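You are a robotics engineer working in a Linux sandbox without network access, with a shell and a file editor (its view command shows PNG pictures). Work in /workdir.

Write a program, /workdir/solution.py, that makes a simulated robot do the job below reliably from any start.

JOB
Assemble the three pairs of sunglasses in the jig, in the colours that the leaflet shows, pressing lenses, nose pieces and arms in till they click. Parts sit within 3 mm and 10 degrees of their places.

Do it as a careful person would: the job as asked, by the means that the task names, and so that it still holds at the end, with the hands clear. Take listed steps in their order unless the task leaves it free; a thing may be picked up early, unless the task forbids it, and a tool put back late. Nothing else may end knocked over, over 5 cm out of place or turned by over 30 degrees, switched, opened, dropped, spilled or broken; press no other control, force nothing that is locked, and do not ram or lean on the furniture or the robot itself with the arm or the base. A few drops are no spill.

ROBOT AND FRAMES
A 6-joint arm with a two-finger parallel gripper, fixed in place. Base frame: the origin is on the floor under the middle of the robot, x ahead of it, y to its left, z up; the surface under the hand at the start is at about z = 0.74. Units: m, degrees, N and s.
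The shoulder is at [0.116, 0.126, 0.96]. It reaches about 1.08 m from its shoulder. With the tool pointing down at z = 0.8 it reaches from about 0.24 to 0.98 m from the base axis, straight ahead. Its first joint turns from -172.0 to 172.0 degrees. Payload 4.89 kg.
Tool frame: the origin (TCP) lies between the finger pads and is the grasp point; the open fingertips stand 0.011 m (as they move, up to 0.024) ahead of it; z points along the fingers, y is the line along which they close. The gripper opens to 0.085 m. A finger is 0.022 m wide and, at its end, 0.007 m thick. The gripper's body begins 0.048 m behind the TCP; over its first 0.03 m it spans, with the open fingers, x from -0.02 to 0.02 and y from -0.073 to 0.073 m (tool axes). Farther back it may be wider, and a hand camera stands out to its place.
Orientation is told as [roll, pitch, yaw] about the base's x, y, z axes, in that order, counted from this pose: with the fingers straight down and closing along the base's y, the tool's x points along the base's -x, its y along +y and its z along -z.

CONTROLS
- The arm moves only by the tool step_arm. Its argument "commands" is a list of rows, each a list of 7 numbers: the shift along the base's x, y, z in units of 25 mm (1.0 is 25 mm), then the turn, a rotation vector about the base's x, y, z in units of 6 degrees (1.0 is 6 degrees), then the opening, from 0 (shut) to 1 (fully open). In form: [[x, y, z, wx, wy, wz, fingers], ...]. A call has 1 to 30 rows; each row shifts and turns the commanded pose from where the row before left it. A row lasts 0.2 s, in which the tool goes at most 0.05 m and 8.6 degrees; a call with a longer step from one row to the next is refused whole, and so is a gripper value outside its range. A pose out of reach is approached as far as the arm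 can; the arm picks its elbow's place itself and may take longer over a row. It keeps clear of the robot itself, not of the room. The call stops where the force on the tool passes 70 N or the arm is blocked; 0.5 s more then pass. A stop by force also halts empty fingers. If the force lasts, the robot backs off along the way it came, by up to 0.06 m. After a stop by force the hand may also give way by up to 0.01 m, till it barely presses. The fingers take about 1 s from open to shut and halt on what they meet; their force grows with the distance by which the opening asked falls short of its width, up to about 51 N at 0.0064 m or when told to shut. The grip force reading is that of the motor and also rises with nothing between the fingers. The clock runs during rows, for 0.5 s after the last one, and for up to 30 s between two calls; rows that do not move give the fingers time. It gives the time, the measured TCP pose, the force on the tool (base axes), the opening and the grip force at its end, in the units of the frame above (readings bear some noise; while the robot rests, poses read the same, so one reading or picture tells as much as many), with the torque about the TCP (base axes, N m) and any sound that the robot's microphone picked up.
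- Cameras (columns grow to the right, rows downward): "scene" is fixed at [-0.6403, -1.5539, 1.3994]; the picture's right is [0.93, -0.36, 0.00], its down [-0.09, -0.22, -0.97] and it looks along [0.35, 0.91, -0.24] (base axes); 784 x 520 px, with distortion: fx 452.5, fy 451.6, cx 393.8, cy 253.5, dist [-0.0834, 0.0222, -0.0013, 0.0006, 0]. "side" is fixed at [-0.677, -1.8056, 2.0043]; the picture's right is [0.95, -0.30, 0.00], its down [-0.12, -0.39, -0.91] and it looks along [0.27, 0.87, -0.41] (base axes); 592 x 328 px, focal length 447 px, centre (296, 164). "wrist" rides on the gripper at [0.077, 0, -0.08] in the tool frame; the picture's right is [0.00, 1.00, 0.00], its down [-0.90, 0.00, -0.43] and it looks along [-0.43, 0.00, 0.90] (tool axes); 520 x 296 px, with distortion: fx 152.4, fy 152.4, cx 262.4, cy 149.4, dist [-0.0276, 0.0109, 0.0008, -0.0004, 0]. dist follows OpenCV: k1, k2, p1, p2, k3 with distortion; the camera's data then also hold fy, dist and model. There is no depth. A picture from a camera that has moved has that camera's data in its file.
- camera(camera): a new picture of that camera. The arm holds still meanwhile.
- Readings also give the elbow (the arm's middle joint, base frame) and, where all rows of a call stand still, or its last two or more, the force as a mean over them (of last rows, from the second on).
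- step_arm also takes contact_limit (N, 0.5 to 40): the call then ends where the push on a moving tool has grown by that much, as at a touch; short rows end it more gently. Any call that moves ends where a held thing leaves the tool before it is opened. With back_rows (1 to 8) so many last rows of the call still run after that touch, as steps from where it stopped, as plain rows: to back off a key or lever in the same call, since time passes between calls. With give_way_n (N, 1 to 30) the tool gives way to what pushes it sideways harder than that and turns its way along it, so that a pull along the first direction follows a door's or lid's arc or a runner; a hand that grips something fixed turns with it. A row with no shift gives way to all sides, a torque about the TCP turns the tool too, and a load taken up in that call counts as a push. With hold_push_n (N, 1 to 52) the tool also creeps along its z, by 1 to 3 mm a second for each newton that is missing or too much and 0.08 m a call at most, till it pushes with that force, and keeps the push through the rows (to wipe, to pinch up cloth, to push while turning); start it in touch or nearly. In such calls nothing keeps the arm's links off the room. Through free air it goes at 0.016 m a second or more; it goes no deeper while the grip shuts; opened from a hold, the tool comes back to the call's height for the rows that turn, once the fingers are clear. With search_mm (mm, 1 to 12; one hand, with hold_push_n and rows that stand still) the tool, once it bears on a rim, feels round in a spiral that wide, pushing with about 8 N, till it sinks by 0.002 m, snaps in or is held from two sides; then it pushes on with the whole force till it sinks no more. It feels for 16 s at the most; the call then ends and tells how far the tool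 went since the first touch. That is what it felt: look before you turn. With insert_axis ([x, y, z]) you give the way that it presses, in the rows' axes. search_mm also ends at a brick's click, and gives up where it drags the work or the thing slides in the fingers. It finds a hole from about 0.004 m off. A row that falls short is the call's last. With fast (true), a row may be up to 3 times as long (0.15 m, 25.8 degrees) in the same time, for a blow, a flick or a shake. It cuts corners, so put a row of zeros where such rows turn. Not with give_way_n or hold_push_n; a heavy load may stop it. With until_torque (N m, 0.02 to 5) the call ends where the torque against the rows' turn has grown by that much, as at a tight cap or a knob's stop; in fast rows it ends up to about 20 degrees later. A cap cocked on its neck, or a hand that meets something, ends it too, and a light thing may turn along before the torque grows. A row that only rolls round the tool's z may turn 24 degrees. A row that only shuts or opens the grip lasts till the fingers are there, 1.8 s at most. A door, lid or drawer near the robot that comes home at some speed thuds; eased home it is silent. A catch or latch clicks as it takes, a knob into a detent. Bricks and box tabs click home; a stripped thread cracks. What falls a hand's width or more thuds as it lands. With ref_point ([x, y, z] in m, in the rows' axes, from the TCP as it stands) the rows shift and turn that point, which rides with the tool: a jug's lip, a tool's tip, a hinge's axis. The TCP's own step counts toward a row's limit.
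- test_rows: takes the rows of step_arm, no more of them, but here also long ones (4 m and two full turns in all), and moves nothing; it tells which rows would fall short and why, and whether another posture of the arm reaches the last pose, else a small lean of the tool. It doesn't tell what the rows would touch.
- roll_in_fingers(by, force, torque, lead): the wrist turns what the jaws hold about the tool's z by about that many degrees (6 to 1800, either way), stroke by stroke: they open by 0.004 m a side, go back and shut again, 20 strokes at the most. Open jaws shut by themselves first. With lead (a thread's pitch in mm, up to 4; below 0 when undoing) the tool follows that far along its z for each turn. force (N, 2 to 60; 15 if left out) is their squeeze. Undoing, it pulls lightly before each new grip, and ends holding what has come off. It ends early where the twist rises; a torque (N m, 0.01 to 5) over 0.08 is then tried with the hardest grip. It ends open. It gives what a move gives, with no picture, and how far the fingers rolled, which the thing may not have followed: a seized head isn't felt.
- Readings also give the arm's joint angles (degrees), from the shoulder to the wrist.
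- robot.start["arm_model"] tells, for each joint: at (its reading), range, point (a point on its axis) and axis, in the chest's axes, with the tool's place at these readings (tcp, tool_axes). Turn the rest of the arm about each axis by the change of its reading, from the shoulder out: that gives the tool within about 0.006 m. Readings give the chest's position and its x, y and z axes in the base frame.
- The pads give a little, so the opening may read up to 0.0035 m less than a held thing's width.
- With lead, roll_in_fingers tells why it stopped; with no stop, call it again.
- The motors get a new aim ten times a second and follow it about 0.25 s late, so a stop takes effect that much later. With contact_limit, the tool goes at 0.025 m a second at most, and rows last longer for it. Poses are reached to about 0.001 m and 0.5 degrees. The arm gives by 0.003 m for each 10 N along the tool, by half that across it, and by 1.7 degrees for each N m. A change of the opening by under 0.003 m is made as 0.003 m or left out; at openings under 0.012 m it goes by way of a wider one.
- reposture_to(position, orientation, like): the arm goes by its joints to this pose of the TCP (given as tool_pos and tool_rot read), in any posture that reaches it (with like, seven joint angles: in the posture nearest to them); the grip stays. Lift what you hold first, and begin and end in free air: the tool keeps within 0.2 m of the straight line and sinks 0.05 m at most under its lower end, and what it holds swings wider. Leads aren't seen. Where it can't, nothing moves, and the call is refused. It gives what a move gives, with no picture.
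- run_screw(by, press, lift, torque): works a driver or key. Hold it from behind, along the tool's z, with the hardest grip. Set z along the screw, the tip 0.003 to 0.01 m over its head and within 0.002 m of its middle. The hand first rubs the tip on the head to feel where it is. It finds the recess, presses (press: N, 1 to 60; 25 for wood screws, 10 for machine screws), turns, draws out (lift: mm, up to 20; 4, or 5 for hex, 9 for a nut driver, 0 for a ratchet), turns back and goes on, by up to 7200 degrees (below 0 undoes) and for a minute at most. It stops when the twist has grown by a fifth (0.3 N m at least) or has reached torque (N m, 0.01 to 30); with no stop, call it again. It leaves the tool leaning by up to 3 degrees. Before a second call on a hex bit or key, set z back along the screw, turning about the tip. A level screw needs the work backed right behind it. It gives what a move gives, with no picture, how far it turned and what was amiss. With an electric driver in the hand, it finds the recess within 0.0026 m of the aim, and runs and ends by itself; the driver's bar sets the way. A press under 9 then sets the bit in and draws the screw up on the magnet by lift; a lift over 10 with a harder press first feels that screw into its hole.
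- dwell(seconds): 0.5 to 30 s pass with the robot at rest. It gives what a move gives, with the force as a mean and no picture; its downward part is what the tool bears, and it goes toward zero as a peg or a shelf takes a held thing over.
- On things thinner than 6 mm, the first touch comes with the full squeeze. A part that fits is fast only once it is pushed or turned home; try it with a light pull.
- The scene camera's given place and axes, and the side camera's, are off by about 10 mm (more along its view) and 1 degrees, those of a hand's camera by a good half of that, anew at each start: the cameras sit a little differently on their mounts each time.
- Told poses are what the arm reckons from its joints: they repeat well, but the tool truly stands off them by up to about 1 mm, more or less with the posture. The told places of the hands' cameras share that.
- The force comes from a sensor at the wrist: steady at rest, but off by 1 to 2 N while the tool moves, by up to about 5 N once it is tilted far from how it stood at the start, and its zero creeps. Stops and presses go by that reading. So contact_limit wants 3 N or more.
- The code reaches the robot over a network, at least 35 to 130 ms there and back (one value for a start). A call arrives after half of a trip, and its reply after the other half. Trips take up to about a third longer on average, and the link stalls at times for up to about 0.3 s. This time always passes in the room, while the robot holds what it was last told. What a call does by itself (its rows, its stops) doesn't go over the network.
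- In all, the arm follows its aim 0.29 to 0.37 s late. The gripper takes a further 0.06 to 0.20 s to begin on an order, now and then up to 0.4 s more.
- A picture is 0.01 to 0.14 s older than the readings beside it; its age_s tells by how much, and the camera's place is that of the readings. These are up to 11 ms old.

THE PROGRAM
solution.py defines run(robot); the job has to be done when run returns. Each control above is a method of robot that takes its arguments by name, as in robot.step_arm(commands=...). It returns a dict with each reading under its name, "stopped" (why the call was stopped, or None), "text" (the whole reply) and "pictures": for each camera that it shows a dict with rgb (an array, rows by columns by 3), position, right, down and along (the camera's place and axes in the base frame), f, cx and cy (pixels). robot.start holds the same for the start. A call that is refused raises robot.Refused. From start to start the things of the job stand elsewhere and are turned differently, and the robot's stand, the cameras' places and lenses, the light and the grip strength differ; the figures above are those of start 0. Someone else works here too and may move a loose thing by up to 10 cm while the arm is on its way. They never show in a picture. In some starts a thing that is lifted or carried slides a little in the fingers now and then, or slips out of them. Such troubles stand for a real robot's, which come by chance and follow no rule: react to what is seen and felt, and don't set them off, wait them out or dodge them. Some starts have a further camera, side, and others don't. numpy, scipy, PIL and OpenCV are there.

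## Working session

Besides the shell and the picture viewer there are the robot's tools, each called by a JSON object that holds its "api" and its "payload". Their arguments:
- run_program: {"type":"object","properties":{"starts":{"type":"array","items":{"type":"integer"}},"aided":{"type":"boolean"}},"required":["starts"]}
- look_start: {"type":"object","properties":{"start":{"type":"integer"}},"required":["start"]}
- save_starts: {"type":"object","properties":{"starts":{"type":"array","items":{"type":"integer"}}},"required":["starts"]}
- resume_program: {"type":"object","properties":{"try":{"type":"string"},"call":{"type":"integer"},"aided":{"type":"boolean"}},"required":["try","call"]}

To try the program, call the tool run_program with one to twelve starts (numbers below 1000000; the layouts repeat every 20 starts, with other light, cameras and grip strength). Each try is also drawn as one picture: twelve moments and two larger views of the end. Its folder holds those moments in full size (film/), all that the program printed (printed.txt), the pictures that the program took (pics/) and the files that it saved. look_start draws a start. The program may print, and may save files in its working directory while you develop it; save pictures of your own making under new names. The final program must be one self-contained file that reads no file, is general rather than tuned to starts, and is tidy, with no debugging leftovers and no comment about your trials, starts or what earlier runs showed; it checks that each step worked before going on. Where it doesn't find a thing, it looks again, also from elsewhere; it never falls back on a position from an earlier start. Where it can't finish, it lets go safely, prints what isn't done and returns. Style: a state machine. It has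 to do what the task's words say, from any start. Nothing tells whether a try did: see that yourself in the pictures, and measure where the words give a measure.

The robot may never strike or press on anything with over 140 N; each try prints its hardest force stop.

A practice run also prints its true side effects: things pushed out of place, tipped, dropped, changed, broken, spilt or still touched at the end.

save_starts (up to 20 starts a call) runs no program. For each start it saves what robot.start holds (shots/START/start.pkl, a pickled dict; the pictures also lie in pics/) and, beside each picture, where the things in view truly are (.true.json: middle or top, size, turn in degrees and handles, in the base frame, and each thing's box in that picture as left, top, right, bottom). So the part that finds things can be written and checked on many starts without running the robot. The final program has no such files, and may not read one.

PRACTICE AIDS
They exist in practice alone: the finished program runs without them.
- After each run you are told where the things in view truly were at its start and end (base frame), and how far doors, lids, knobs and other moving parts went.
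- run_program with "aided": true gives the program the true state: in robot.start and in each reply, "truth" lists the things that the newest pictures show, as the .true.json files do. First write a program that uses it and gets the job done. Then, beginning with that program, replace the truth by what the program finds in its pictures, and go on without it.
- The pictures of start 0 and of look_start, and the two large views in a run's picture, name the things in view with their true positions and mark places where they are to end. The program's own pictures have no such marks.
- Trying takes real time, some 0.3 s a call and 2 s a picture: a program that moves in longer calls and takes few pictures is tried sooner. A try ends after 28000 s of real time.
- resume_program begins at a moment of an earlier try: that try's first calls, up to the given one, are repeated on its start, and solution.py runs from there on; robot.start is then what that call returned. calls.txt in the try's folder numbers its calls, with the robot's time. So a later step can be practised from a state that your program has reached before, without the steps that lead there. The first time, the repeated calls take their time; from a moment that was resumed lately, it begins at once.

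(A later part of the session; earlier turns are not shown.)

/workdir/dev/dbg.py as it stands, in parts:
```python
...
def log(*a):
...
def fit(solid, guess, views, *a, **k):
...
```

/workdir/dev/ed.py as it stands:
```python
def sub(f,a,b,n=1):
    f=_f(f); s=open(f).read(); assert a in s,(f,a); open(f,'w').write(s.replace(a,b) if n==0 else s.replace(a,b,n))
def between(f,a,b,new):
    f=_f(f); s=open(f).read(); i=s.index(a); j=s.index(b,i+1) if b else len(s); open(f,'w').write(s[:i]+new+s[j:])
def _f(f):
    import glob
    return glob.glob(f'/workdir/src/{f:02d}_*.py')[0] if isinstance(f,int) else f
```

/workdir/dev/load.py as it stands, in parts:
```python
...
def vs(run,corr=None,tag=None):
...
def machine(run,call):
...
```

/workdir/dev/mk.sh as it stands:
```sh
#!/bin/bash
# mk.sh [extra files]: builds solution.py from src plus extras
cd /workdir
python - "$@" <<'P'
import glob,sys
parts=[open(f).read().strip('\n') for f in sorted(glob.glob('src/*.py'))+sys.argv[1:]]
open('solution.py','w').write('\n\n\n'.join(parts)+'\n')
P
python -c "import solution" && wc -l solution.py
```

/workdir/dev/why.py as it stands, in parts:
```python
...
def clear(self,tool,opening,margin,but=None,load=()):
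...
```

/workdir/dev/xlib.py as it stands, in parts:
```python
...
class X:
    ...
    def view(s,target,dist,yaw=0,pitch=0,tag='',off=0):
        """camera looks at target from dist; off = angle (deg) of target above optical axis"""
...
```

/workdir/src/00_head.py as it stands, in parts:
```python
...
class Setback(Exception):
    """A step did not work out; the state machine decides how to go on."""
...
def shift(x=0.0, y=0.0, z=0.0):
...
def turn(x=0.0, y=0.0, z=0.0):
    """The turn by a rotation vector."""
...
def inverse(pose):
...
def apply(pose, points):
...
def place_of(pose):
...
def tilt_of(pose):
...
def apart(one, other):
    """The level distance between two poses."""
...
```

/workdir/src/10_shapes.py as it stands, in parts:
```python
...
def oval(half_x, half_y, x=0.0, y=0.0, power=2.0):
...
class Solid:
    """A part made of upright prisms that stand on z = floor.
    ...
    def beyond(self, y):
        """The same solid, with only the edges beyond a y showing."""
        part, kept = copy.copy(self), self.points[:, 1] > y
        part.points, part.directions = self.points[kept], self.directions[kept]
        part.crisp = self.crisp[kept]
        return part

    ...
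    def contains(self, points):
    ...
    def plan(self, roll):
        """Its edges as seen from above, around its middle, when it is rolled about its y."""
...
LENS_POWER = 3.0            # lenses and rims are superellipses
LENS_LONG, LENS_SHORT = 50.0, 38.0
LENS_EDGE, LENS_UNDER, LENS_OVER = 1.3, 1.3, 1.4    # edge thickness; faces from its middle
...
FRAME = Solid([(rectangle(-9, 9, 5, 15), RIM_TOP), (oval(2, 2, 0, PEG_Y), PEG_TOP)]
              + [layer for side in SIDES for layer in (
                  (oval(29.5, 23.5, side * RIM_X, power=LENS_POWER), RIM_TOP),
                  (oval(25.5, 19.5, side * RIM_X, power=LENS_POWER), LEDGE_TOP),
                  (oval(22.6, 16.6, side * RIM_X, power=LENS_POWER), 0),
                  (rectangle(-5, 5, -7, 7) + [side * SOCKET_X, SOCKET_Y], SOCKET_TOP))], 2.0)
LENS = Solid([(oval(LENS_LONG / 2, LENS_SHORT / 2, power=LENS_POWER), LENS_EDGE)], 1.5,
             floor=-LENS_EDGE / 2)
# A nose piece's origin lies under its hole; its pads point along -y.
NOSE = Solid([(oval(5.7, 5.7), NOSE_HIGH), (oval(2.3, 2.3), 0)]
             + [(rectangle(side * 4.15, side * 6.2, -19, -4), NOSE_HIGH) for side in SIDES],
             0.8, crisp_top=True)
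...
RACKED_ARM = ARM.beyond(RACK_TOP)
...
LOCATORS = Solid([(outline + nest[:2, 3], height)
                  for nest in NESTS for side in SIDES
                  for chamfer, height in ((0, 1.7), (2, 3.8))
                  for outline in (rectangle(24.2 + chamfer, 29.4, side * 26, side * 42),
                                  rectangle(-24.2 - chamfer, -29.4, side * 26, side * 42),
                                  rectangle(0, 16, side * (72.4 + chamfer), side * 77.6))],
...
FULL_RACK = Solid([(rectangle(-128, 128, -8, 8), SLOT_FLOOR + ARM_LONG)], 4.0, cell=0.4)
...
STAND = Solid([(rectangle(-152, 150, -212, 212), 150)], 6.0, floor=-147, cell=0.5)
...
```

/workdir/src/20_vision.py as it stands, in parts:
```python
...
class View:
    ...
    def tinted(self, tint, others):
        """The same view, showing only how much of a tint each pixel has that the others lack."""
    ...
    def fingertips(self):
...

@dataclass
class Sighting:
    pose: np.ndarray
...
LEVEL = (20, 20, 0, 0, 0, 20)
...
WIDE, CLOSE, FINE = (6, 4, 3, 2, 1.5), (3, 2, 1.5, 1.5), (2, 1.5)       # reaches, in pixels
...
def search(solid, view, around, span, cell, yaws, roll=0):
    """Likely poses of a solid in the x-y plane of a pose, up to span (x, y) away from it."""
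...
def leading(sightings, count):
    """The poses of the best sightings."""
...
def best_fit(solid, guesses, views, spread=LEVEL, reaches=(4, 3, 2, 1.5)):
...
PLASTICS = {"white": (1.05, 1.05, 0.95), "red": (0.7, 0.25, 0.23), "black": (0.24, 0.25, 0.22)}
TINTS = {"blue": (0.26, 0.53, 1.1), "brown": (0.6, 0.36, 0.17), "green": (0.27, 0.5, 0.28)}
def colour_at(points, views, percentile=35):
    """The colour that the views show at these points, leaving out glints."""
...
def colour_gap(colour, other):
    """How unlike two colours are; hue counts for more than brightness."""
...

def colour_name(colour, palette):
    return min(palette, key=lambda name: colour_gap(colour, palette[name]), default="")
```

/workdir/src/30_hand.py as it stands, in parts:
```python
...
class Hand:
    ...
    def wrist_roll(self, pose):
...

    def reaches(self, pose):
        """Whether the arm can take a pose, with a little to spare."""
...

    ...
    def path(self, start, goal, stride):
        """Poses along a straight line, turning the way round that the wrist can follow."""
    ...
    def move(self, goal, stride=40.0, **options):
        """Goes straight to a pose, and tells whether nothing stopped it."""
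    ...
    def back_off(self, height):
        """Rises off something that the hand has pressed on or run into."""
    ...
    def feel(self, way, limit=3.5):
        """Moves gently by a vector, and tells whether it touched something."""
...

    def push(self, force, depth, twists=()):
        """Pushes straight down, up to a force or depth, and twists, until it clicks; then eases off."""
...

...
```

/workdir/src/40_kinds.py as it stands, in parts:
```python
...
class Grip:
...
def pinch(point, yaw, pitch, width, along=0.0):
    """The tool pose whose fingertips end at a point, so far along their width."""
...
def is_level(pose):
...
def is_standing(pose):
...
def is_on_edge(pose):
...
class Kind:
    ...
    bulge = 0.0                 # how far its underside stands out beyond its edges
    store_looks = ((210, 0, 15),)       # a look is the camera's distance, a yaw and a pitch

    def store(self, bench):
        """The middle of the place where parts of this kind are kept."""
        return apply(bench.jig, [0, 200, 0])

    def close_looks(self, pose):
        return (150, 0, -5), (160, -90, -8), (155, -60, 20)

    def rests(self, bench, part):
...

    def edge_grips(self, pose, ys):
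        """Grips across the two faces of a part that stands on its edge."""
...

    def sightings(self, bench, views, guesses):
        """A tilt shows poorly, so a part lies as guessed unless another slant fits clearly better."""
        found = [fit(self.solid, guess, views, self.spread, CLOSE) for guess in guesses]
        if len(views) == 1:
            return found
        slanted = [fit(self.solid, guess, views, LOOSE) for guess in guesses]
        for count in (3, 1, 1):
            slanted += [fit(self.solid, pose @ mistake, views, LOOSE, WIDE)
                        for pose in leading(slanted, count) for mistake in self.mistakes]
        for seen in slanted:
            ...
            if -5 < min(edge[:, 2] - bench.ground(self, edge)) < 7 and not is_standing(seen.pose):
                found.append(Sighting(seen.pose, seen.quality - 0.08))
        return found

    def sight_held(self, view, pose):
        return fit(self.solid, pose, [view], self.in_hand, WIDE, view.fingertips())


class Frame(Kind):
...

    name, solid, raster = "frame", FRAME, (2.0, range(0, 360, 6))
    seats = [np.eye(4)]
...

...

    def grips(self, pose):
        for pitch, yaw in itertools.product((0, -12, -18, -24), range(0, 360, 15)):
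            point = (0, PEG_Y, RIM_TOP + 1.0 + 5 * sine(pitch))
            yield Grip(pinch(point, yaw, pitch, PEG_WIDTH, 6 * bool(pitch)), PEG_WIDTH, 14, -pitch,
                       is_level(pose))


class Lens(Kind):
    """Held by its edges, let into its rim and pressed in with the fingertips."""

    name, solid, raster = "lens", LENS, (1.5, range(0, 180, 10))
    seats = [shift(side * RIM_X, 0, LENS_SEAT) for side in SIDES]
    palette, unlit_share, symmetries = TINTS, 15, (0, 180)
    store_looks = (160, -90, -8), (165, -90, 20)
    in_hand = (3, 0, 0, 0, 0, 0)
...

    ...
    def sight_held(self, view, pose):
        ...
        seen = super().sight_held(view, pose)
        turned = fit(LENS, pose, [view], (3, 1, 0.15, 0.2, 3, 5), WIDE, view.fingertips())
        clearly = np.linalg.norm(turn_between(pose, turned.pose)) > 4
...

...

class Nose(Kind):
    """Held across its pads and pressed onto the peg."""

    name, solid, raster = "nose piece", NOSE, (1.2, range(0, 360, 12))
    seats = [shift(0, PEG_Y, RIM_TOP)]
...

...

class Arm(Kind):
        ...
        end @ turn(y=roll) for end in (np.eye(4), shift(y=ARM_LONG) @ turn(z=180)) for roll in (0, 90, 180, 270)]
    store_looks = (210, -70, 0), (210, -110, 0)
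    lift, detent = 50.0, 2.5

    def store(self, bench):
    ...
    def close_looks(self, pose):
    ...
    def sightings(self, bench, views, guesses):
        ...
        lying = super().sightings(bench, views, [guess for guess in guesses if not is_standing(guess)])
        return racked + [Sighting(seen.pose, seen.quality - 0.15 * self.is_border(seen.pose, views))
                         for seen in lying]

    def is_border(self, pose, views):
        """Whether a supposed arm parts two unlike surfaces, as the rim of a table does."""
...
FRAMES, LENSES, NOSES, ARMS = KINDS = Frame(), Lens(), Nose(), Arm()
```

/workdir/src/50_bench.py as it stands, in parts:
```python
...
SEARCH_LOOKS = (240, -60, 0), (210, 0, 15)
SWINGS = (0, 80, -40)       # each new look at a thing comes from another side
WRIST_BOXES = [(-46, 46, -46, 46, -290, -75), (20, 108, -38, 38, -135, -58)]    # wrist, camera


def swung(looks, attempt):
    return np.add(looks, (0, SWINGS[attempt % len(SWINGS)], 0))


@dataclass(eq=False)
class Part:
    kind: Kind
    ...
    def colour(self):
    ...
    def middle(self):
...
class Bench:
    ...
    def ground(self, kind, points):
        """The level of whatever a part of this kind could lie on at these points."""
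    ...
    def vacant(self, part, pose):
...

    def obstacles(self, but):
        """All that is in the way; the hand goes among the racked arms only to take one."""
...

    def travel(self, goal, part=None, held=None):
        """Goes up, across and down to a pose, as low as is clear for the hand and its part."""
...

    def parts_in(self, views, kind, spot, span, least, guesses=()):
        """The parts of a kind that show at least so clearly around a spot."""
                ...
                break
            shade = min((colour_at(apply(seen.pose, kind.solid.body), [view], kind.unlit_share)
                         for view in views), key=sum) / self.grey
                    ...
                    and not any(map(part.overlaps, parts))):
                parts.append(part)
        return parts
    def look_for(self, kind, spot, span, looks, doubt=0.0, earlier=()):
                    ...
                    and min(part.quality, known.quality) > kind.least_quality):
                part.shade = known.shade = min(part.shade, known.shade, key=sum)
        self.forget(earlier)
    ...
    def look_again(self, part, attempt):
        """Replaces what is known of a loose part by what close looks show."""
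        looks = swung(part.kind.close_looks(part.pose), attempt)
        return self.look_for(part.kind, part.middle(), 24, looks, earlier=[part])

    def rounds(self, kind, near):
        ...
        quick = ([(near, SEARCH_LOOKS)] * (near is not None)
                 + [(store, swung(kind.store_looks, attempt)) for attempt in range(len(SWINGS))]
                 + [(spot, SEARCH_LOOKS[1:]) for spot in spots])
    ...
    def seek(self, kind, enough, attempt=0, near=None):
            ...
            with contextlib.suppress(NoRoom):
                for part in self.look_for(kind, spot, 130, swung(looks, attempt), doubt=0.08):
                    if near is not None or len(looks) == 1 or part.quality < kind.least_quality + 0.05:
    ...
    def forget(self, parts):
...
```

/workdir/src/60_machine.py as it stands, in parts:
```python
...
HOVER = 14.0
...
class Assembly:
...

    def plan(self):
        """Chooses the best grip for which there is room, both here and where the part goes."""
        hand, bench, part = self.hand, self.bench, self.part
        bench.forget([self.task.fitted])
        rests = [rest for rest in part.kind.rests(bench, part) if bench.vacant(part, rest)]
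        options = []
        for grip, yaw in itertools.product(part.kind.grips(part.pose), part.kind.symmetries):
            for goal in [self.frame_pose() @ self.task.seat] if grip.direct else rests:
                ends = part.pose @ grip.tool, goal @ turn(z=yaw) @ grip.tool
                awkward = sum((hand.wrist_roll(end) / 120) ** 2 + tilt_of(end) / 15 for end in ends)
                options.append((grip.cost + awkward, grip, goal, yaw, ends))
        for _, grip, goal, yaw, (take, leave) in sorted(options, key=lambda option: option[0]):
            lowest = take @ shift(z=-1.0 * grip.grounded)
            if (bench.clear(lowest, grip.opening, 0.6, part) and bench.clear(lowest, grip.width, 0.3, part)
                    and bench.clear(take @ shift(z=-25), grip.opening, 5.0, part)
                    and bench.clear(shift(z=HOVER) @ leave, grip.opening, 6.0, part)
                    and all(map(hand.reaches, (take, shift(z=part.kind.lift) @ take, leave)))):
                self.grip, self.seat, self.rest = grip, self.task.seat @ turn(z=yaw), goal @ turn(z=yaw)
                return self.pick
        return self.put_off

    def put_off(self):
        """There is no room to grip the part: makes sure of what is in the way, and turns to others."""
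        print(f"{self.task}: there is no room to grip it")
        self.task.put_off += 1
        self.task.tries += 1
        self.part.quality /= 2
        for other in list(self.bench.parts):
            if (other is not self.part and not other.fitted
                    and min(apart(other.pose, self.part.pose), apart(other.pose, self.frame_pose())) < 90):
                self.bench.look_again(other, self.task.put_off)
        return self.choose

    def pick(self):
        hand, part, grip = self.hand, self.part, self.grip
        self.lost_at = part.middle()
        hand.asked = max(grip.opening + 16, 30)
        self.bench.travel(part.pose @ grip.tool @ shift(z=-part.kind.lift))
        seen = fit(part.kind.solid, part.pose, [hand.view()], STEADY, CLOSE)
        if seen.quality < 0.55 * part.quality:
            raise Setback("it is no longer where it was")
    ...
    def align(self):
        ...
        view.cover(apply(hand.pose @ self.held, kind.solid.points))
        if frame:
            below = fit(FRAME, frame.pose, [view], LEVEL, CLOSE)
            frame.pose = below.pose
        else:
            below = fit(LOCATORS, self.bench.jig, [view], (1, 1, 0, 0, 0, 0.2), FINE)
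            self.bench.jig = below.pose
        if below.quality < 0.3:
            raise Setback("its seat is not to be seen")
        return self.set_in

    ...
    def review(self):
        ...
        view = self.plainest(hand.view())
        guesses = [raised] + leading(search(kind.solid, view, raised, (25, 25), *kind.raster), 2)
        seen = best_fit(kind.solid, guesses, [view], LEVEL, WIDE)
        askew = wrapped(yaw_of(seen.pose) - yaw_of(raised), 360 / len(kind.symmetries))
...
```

```bash
cd /workdir; for f in runs/02[789]*/log.txt; do awk -v f=$f '/look #/{k=$3; n=$2; sp=$NF} /^      / && k=="nose"{print f,n,sp,$0}' $f; done | sed 's/  */ /g; s/\[ /[/g; s/ \]/]/g; s/runs.//; s/.log.txt//' | awk '{for(i=1;i<=NF;i++){if($i~/^q0/)q=substr($i,2)+0; if($i~/^t[0-9]/&&!t)t=substr($i,2)+0.001}; if(t>40&&q>0.7)print; t=0}' | cut -c1-150 | head -30
```

```text
028_start0 #11 130 [9.3 9.1 8.2] q0.72 [821.4 -95.1 761.6] y175.3 t74.9 | true-est [-108.6 -31. 0.5] y-91.0 t0 
029_start1 #42 130 [2.4 2.4 2.2] q0.72 [680.5 91.8 746.] y177.1 t67.7 | true-est [-99.7 14.2 -3.4] y56.0 t0 
029_start1 #97 130 [4.9 2.9 2.7] q0.74 [1182.9 6. 745.9] y99.0 t90.0 
029_start1 #136 130 [2.7 2.7 2.3] q0.96 [667.7 -517.7 745.9] y167.7 t89.9 | true-est [115.2 617. -1.6] y-4.0 t0 
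029_start1 #136 130 [13.5 13.5 12.6] q0.95 [730. -514.7 745.9] y1.8 t89.9 | true-est [45.2 628.6 -1.6] y-4.0 t0 
029_start1 #136 130 [3.7 3. 2.] q0.93 [816.4 -462.9 786.] y50.3 t89.9 | true-est [-44.6 570.9 -41.7] y-4.0 t0 
029_start1 #136 130 [7. 2.4 2.1] q0.89 [798.2 -511.8 745.9] y13.5 t89.9 | true-est [-24.2 624.6 -1.6] y-4.0 t0 
029_start1 #136 130 [12.1 10.3 7.9] q0.73 [753.3 -366.1 753.9] y-90.3 t89.9 | true-est [33.7 477.6 -9.6] y-4.0 t0
029_start1 #262 130 [9.4 9.5 9.4] q0.82 [866.4 -115.3 765.9] y175.3 t52.5 | true-est [-20.4 37.3 -2.7] y-89.0 t0 
029_start1 #281 24 [4.4 5.6 4.4] q0.76 [1094. -271.8 747.7] y88.9 t80.1 
029_start1 #284 24 [8.3 8.2 7.4] q0.75 [1074.9 -264.1 757.6] y79.3 t84.9 
029_start1 #289 130 [6.6 6.7 6.4] q0.74 [1127.2 -253.3 746.] y-87.7 t89.9 
029_start1 #303 130 [4.8 5.4 4.5] q0.79 [1061.4 -263.5 745.9] y94.0 t89.9 
029_start1 #310 130 [10. 10. 10.1] q0.73 [877.6 -119.8 756.2] y-179.5 t89.8 | true-est [-30.1 42.3 1.3] y-89.0 t0 
029_start1 #317 130 [12.6 12.7 12.2] q0.74 [1069.2 -263.1 745.9] y92.8 t90.0 
029_start1 #320 24 [7.1 6.9 6.3] q0.71 [1066.8 -263.3 747.2] y91.0 t89.1 
029_start1 #330 130 [4.9 5.3 4.4] q0.79 [1061.6 -263.3 745.9] y93.7 t89.8 
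029_start1 #334 130 [10.3 10.5 10.6] q0.72 [877.5 -122.2 756.3] y-180.0 t89.9 | true-est [-30. 44.7 1.3] y-89.0 t0 
029_start1 #341 130 [13.6 13.6 12.9] q0.80 [1072.8 -263. 745.9] y93.0 t90.0 
029_start1 #345 130 [4.2 2.5 2.3] q0.71 [1180.6 5.9 745.9] y98.5 t90.0 
029_start1 #358 130 [13.3 13.3 12.4] q0.96 [731. -516.1 745.9] y1.6 t89.9 | true-est [22.3 452.9 13.4] y-90.0 t0 
029_start1 #358 130 [2.7 2.7 2.3] q0.96 [668.6 -519.2 745.9] y168.4 t89.9 | true-est [92.4 441.4 13.4] y-90.0 t0 
029_start1 #358 130 [7.6 2.8 2.5] q0.91 [806.7 -507.7 745.9] y-161.2 t89.9 | true-est [42.8 431.5 13.4] y-89.0 t0 
029_start1 #358 130 [2. 2.5 1.9] q0.77 [847.4 -479. 780.3] y-137.5 t87.8 | true-est [2.5 407.2 -25.] y-89.0 t0
029_start1 #379 130 [10.5 5.5 5.] q0.83 [1225.2 101. 745.9] y85.7 t90.0 
029_start1 #379 130 [8.5 7.5 6.7] q0.71 [1186.6 56.2 745.9] y82.7 t90.0 
029_start4 #66 130 [6.3 6.1 5.5] q0.79 [679.7 26.2 757.8] y-88.0 t74.6 | true-est [-179.8 206.4 -12.4] y33.0 t0 
029_start4 #66 130 [11.8 11.8 11.8] q0.72 [539.8 -143. 755.4] y-96.3 t90.0 | true-est [-39.4 374.8 -11.4] y33.0 t0
029_start4 #91 130 [15.3 15.1 14.5] q0.75 [696.2 64.2 747.8] y7.9 t79.4 
029_start7 #84 130 [7.3 6.1 5.2] q0.72 [420.5 154.7 745.3] y178.1 t89.9 | true-est [141.7 84.2 -1.] y-16.0 t0
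```

```bash
cd /workdir; cat > dev/t.py <<'P'
from load import *
import re
FACE=Solid([(oval(LENS_LONG / 2, LENS_SHORT / 2, power=LENS_POWER), 0.2)], 1.5, floor=LENS_EDGE / 2-0.2)
for run in ('016_start9','018_start9','019_start9','024_start9','026_start9'):
    V=vs(run)
    try: B=pickle.load(open(f'runs/{run}/bench.pk','rb'))
    except Exception as e: print(run,e); continue
    for v in V:
        if 'align' not in v.tag or not v.truth or not 30<v.opening<45: continue
        tip=place_of(v.fingertips())
        L=min([t for t in v.truth if 'lens' in t['name'] and 'board' not in t['name']],key=lambda t:np.linalg.norm(np.array(t['centre'])*1000-tip))
        F=min([t for t in v.truth if 'frame' in t['name']],key=lambda t:np.linalg.norm(np.array(t['centre'])*1000-tip))
        g=B['grey']; tint=[k for k in TINTS if k in L['name']][0]; pl=[k for k in PLASTICS if k in F['name']][0]
        w=v.tinted(g*TINTS[tint],[g,g*PLASTICS[pl]])
        pose=v.tool@inverse(pinch((0,0,-4),0,0,38))
        out=[]
        for S in (LENS,FACE):
            s=fit(S,pose,[w],(3,0,0,0,0,0),WIDE,w.fingertips()); out.append(f"q{s.quality:.2f} {np.array(L['centre'])*1000-place_of(s.pose)}")
        print(run,v.n,tint,*out)
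P
python dev/t.py
```

```text
016_start9 [Errno 2] No such file or directory: 'runs/016_start9/bench.pk'
018_start9 [Errno 2] No such file or directory: 'runs/018_start9/bench.pk'
019_start9 [Errno 2] No such file or directory: 'runs/019_start9/bench.pk'
024_start9 [Errno 2] No such file or directory: 'runs/024_start9/bench.pk'
026_start9 [Errno 2] No such file or directory: 'runs/026_start9/bench.pk'
```

```bash
cd /workdir; sed -i "s#open(f'runs/{run}/bench.pk'#open(f'runs/021_start9/bench.pk'#" dev/t.py; python dev/t.py
```

```text
024_start9 0 green q0.49 [ 0.46  0.32 -0.7 ] q0.58 [ 0.46  0.59 -0.7 ]
024_start9 6 green q0.62 [-0.39  0.03  0.6 ] q0.65 [-0.39 -0.2   0.6 ]
024_start9 18 brown q0.79 [1.   1.84 1.4 ] q0.79 [1.   1.41 1.4 ]
024_start9 24 blue q0.75 [ 0.7   0.99 -0.3 ] q0.85 [ 0.7   0.47 -0.3 ]
024_start9 30 blue q0.80 [ 0.43  1.14 -0.  ] q0.86 [ 0.43  0.74 -0.  ]
026_start9 0 green q0.49 [ 0.46  0.32 -0.7 ] q0.58 [ 0.46  0.59 -0.7 ]
026_start9 7 green q0.67 [0.82 0.95 0.01] q0.74 [0.83 0.7  0.01]
026_start9 18 brown q0.58 [0.3  0.98 0.3 ] q0.74 [0.3  0.55 0.3 ]
026_start9 24 blue q0.79 [0.33 0.86 0.6 ] q0.83 [0.33 0.5  0.6 ]
026_start9 30 blue q0.73 [0.27 0.18 0.1 ] q0.84 [ 0.27 -0.24  0.1 ]
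```

```bash
cd /workdir; cat > dev/t.py <<'P'
from ed import *
# shapes
sub(10,'''LENS = Solid([(oval(LENS_LONG / 2, LENS_SHORT / 2, power=LENS_POWER), LENS_EDGE)], 1.5,
             floor=-LENS_EDGE / 2)
''','''LENS_OUTLINE = oval(LENS_LONG / 2, LENS_SHORT / 2, power=LENS_POWER)
LENS = Solid([(LENS_OUTLINE, LENS_EDGE)], 1.5, floor=-LENS_EDGE / 2)
LENS_FACE = Solid([(LENS_OUTLINE, 0.2)], 1.5, floor=LENS_EDGE / 2 - 0.2)    # only this shows its tint
''')
sub(10,'''        """The same solid, with only the edges beyond a y showing."""''','''        """The same solid, with only what lies beyond a y showing."""''')
sub(10,'''        part.crisp = self.crisp[kept]
''','''        part.crisp, part.body = self.crisp[kept], self.body[self.body[:, 1] > y]
''')
# colours
sub(20,'''def colour_name(colour, palette):
    return min(palette, key=lambda name: colour_gap(colour, palette[name]), default="")''',
'''def colour_name(colour, palette):
    return min(palette, key=lambda name: colour_gap(colour, palette[name]), default="")


def has_hue(colour, model):
    """Whether a colour is the model's, only lighter or darker and a little more or less vivid."""
    hue, wanted = (logs - logs.mean() for logs in np.log(np.add([colour, model], 0.03)))
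    vividness = np.clip(hue @ wanted / (wanted @ wanted + 1e-9), 0.7, 1.6)
    return np.linalg.norm(hue - vividness * wanted) < 0.19''')
# kinds
sub(40,'''    store_looks = ((210, 0, 15),)       # a look is the camera's distance, a yaw and a pitch
''','''    store_looks = ((210, 0, 15),)       # a look is the camera's distance, a yaw and a pitch
    swings = (0, 80, -40)               # each new look at a thing comes from another side

    def swung(self, looks, attempt):
        return np.add(looks, (0, self.swings[attempt % len(self.swings)], 0))

    def is_plausible(self, part):
        return has_hue(part.shade, self.palette.get(part.colour(), (1, 1, 1)))
''')
sub(40,'''                found.append(Sighting(seen.pose, seen.quality - 0.08))
        return found
''','''                found.append(Sighting(seen.pose, seen.quality - 0.08))
        return found
''')
sub(40,'''        return fit(self.solid, pose, [view], self.in_hand, WIDE, view.fingertips())
''','''        return fit(self.outline, pose, [view], self.in_hand, WIDE, view.fingertips())
''')
sub(40,'''    name, solid, raster = "frame", FRAME, (2.0, range(0, 360, 6))''','''    name, solid, outline, raster = "frame", FRAME, FRAME, (2.0, range(0, 360, 6))''')
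sub(40,'''"lens", LENS, (1.5''','''"lens", LENS, LENS_FACE, (1.5''')
sub(40,'''"nose piece", NOSE, (1.2''','''"nose piece", NOSE, NOSE, (1.2''')
sub(40,'''name, solid, raster = "lens"''','''name, solid, outline, raster = "lens"''')
sub(40,'''name, solid, raster = "nose''','''name, solid, outline, raster = "nose''')
sub(40,'''turned = fit(LENS, pose''','''turned = fit(LENS_FACE, pose''')
between(40,'''    def grips(self, pose):
        for yaw, pitch, along, (depth, shallow), gap''','''class Nose(''','''    def grips(self, pose):
        for yaw, askew, pitch, along, (depth, shallow), gap in itertools.product(
                (0, 180, 90, -90), (0, 13, -13), (0, 10, -10, 20, -20, 30, -30), (0, 4, -4, 7, -7),
                ((4.0, 0), (3.0, 1.5), (0.5, 12)), (7, 4.5)):
            width = LENS_LONG if yaw % 180 else LENS_SHORT
            grounded = depth < LENS_UNDER
            direct = is_level(pose) and width == LENS_SHORT and not pitch and not askew
            cost = shallow + 6 * (not direct) + abs(pitch) / 20 + (along / 4.5) ** 2 + (7 - gap) / 2
            if not (grounded and (pitch or tilt_of(pose) > 14)):
                yield Grip(pinch((0, 0, -depth), yaw + askew, pitch, width, along), width,
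                           width + gap + abs(askew) / 4, cost + abs(askew), direct, grounded)


''')
sub(40,'''    def grips(self, pose):
        if is_on_edge(pose):
            yield from self.edge_grips(pose, [-4])
''','''    def sightings(self, bench, views, guesses):
        """On its edge it looks like any small bar, so it has to show more clearly there."""
        return [Sighting(seen.pose, seen.quality - 0.1 * is_on_edge(seen.pose))
                for seen in super().sightings(bench, views, guesses)]

    def grips(self, pose):
        if is_on_edge(pose):
            yield from self.edge_grips(pose, [-4])
''')
sub(40,'''    store_looks = (210, -70, 0), (210, -110, 0)
    lift, detent = 50.0, 2.5
''','''    store_looks, swings = ((210, -70, 0), (210, -110, 0)), (0, 18, -18)
    lift, detent = 50.0, 2.5

    def is_plausible(self, part):
        """It is too thin to show its colour purely."""
        return True
''')
sub(40,'''        return racked + [Sighting(seen.pose, seen.quality - 0.15 * self.is_border(seen.pose, views))
                         for seen in lying]''','''        return ([Sighting(seen.pose, seen.quality + 0.06) for seen in racked]
                + [Sighting(seen.pose, seen.quality - 0.15 * self.is_border(seen.pose, views))
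                   for seen in lying])''')
# bench
sub(50,'''SWINGS = (0, 80, -40)       # each new look at a thing comes from another side
''','')
sub(50,'''def swung(looks, attempt):
    return np.add(looks, (0, SWINGS[attempt % len(SWINGS)], 0))


''','')
sub(50,'''    def parts_in(self''','''    def hides(self, view, part):
        """Whether the leaflet, or the racked arms, stand between the camera and a part."""
        sight = np.linspace(part.middle(), place_of(view.pose), 60)
        screens = [(STAND, self.leaflet)] + [(FULL_RACK, self.rack)] * (part.kind is not ARMS)
        return any(solid.contains(apply(inverse(pose), sight)).any() for solid, pose in screens)

    def parts_in(self''')
between(50,'''            shade = min((colour_at''','''                parts.append(part)''','''            body = apply(seen.pose, (RACKED_ARM if is_standing(seen.pose) else kind.solid).body)
            shade = min((colour_at(body, [view], kind.unlit_share) for view in views), key=sum)
            part = Part(kind, shade / self.grey, seen.pose, seen.quality)
            if (kind.is_plausible(part) and not all(self.hides(view, part) for view in views)
                    and not any(map(part.overlaps, parts))):
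''')
sub(50,'''                part.shade = known.shade = min(part.shade, known.shade, key=sum)''',
'''                shades = [part.shade] + [known.shade] * (not is_standing(part.pose))
                part.shade = known.shade = min(shades, key=sum)''')
sub(50,'''        looks = swung(part.kind.close_looks(part.pose), attempt)
        return self.look_for(part.kind, part.middle(), 24, looks, earlier=[part])''',
'''        looks = part.kind.swung(part.kind.close_looks(part.pose), attempt)
        try:
            return self.look_for(part.kind, part.middle(), 24, looks, earlier=[part])
        except NoRoom:
            self.forget([part])
            return []''')
sub(50,'''[(store, swung(kind.store_looks, attempt)) for attempt in range(len(SWINGS))]''','''[(store, kind.swung(kind.store_looks, attempt)) for attempt in range(len(kind.swings))]''')
sub(50,'''130, swung(looks, attempt)''','''130, kind.swung(looks, attempt)''')
sub(50,'''    def obstacles(self, but):''','''    def ways_out(self, part):
        """Shifts that could free a part, those first that lead to open ground without climbing."""
        body = apply(part.pose, part.kind.solid.body)
        compass = np.array([apply(turn(z=heading), [1, 0, 0]) for heading in range(0, 360, 30)])
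        around = (body[::1 + len(body) // 40, None] + 14 * compass).reshape(-1, 3)

        def effort(way):
            climb = max((self.ground(part.kind, body + share * way) - body[:, 2]).max()
                        for share in (0.25, 0.5, 0.75, 1))
            level = self.ground(part.kind, around + way)
            return max(climb, 0) + 10 * np.mean(level > np.median(level)) + np.linalg.norm(way) / 50

        ways = [length * way for way in compass for length in (20, 40)]
        return sorted((way for way in ways if self.vacant(part, shift(*way) @ part.pose)), key=effort)

    def obstacles(self, but):''')
# machine
sub(60,'''        if frame:
            below = fit(FRAME, frame.pose, [view], LEVEL, CLOSE)
            frame.pose = below.pose
        else:
            below = fit(LOCATORS, self.bench.jig, [view], (1, 1, 0, 0, 0, 0.2), FINE)
            self.bench.jig = below.pose
        if below.quality < 0.3:
            raise Setback("its seat is not to be seen")
''','''        if frame:
            below = fit(FRAME, frame.pose, [view], LEVEL, CLOSE)
            frame.pose = below.pose if below.quality > 0.3 else frame.pose
        else:
            below = fit(LOCATORS, self.bench.jig, [view], (1, 1, 0, 0, 0, 0.2), FINE)
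            self.bench.jig = below.pose if below.quality > 0.3 else self.bench.jig
''')
sub(60,'''        guesses = [raised] + leading(search(kind.solid, view, raised, (25, 25), *kind.raster), 2)
        seen = best_fit(kind.solid, guesses, [view], LEVEL, WIDE)''','''        guesses = [raised] + leading(search(kind.outline, view, raised, (25, 25), *kind.raster), 2)
        seen = best_fit(kind.outline, guesses, [view], LEVEL, WIDE)''')
P
PYTHONPATH=$PYTHONPATH:dev python dev/t.py && dev/mk.sh
```

```text
1754 solution.py
```

```bash
cd /workdir; cat > dev/t.py <<'P'
from ed import *
between(60,'''    def plan(self):''','''    def pick(self):''','''    def plan(self):
        """Chooses the best grip for which there is room, both here and where the part goes."""
        hand, bench, part, task = self.hand, self.bench, self.part, self.task
        bench.forget([task.fitted])
        rests = [rest for rest in part.kind.rests(bench, part) if bench.vacant(part, rest)]
        grips = {grip: grip.cost + hand.strain(part.pose @ grip.tool)
                 for grip in part.kind.grips(part.pose)}
        least = np.inf
        for grip in sorted(grips, key=grips.get):
            if grips[grip] < least and bench.can_take(part, grip):
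                goals = [self.frame_pose() @ task.seat] if grip.direct else rests
                for goal, yaw in itertools.product(goals, part.kind.symmetries):
                    leave = goal @ turn(z=yaw) @ grip.tool
                    if (grips[grip] + hand.strain(leave) < least and hand.reaches(leave)
                            and bench.clear(shift(z=HOVER) @ leave, grip.opening, 6.0, part)):
                        least, self.grip = grips[grip] + hand.strain(leave), grip
                        self.seat, self.rest = task.seat @ turn(z=yaw), goal @ turn(z=yaw)
        if least < np.inf:
            return self.pick
        print(f"{task}: there is no room to grip it")
        task.put_off, task.tries, part.quality = task.put_off + 1, task.tries + 1, part.quality / 2
        return self.put_off if task.put_off % 2 or is_standing(part.pose) else self.rake

    def put_off(self):
        """Makes sure of what is in the way of a part, and turns to others first."""
        for other in list(self.bench.parts):
            distance = min(apart(other.pose, self.part.pose), apart(other.pose, self.frame_pose()))
            if other is not self.part and not other.fitted and distance < 90:
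                self.bench.look_again(other, self.task.put_off)
        return self.choose

    def rake(self):
        """Drags a part that can't be gripped towards open ground, under the shut fingertips."""
        hand, bench, part, solid = self.hand, self.bench, self.part, self.part.kind.solid
        top = apply(part.pose, solid.body) + [0, 0, (solid.face - solid.floor) / 2]
        spots = top[np.linalg.norm(top - top.mean(0), axis=1).argsort()][::1 + len(top) // 12]
        for way, spot, yaw in itertools.product(bench.ways_out(part)[:6], spots, range(-135, 91, 45)):
            onto = pinch(spot, yaw, 0, 0)
            if all(hand.reaches(pose) and bench.clear(pose, 0, 0.3, part)
                   for pose in hand.path(onto, shift(*way) @ onto, 8.0)):
                hand.grip(0)
                bench.travel(shift(z=25) @ onto)
                hand.feel([0, 0, -30], 3.0)
                hand.wipe(way)
                hand.back_off(25)
                part.pose = shift(*0.7 * way) @ part.pose
                break
        return self.choose

''')
sub(40,'''@dataclass
class Grip:''','''@dataclass(eq=False)
class Grip:''')
sub(30,'''    def reaches(self, pose):''','''    def strain(self, pose):
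        """How awkward a pose is for the wrist."""
        return (self.wrist_roll(pose) / 120) ** 2 + tilt_of(pose) / 15

    def reaches(self, pose):''')
sub(30,'''    def push(self, force''','''    def wipe(self, way):
        """Moves by a level vector while bearing lightly on what is under the fingertips."""
        self.move(shift(*way) @ self.aim, 2.5, hold_push_n=5)
        self.aim = self.pose

    def push(self, force''')
sub(50,'''    def travel(self''','''    def can_take(self, part, grip):
        """Whether there is room for the fingers to get round a part, and to lift it."""
        take = part.pose @ grip.tool
        lowest = take @ shift(z=-1.0 * grip.grounded)
        return (self.clear(lowest, grip.opening, 0.6, part) and self.clear(lowest, grip.width, 0.3, part)
                and self.clear(take @ shift(z=-25), grip.opening, 5.0, part)
                and self.hand.reaches(take) and self.hand.reaches(shift(z=part.kind.lift) @ take))

    def travel(self''')
P
PYTHONPATH=$PYTHONPATH:dev python dev/t.py && dev/mk.sh && python dev/why.py 029_start6 1050; cat > dev/t.py <<'P'
from load import *
A=machine('029_start6',1050); b,h=A.bench,A.hand
t=time.time(); print(np.array(b.ways_out(A.part)[:6]),time.time()-t)
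P
python dev/t.py
```

```text
1787 solution.py
green lens of pair 3 [738.06 -82.92 748.  ] yaw 167.0 tilt 16.1
pick 1.0035958290100098 ('[743.35 -83.05 766.19] yaw -0.5 tilt 6.2', 20.290123456790123)
((0.6, 'table'), 433)
((0.6, 'PLATE[ 605. -119.]', 'STAND[ 859. -157.]'), 90)
((0.6, 'PLATE[ 605. -119.]'), 71)
((0.6, 'PLATE[ 605. -119.]', 'FRAME[ 690. -120.]'), 2)
((0.6, 'STAND[ 859. -157.]'), 1)
[[ 20.     0.     0.  ]
 [ 40.     0.     0.  ]
 [ 34.64  20.     0.  ]
 [ 34.64 -20.     0.  ]
 [ 17.32  10.     0.  ]
 [ 17.32 -10.     0.  ]] 0.3356614112854004
```

```bash
cd /workdir; dev/mk.sh dev/dbg.py
```

```text
1907 solution.py
```

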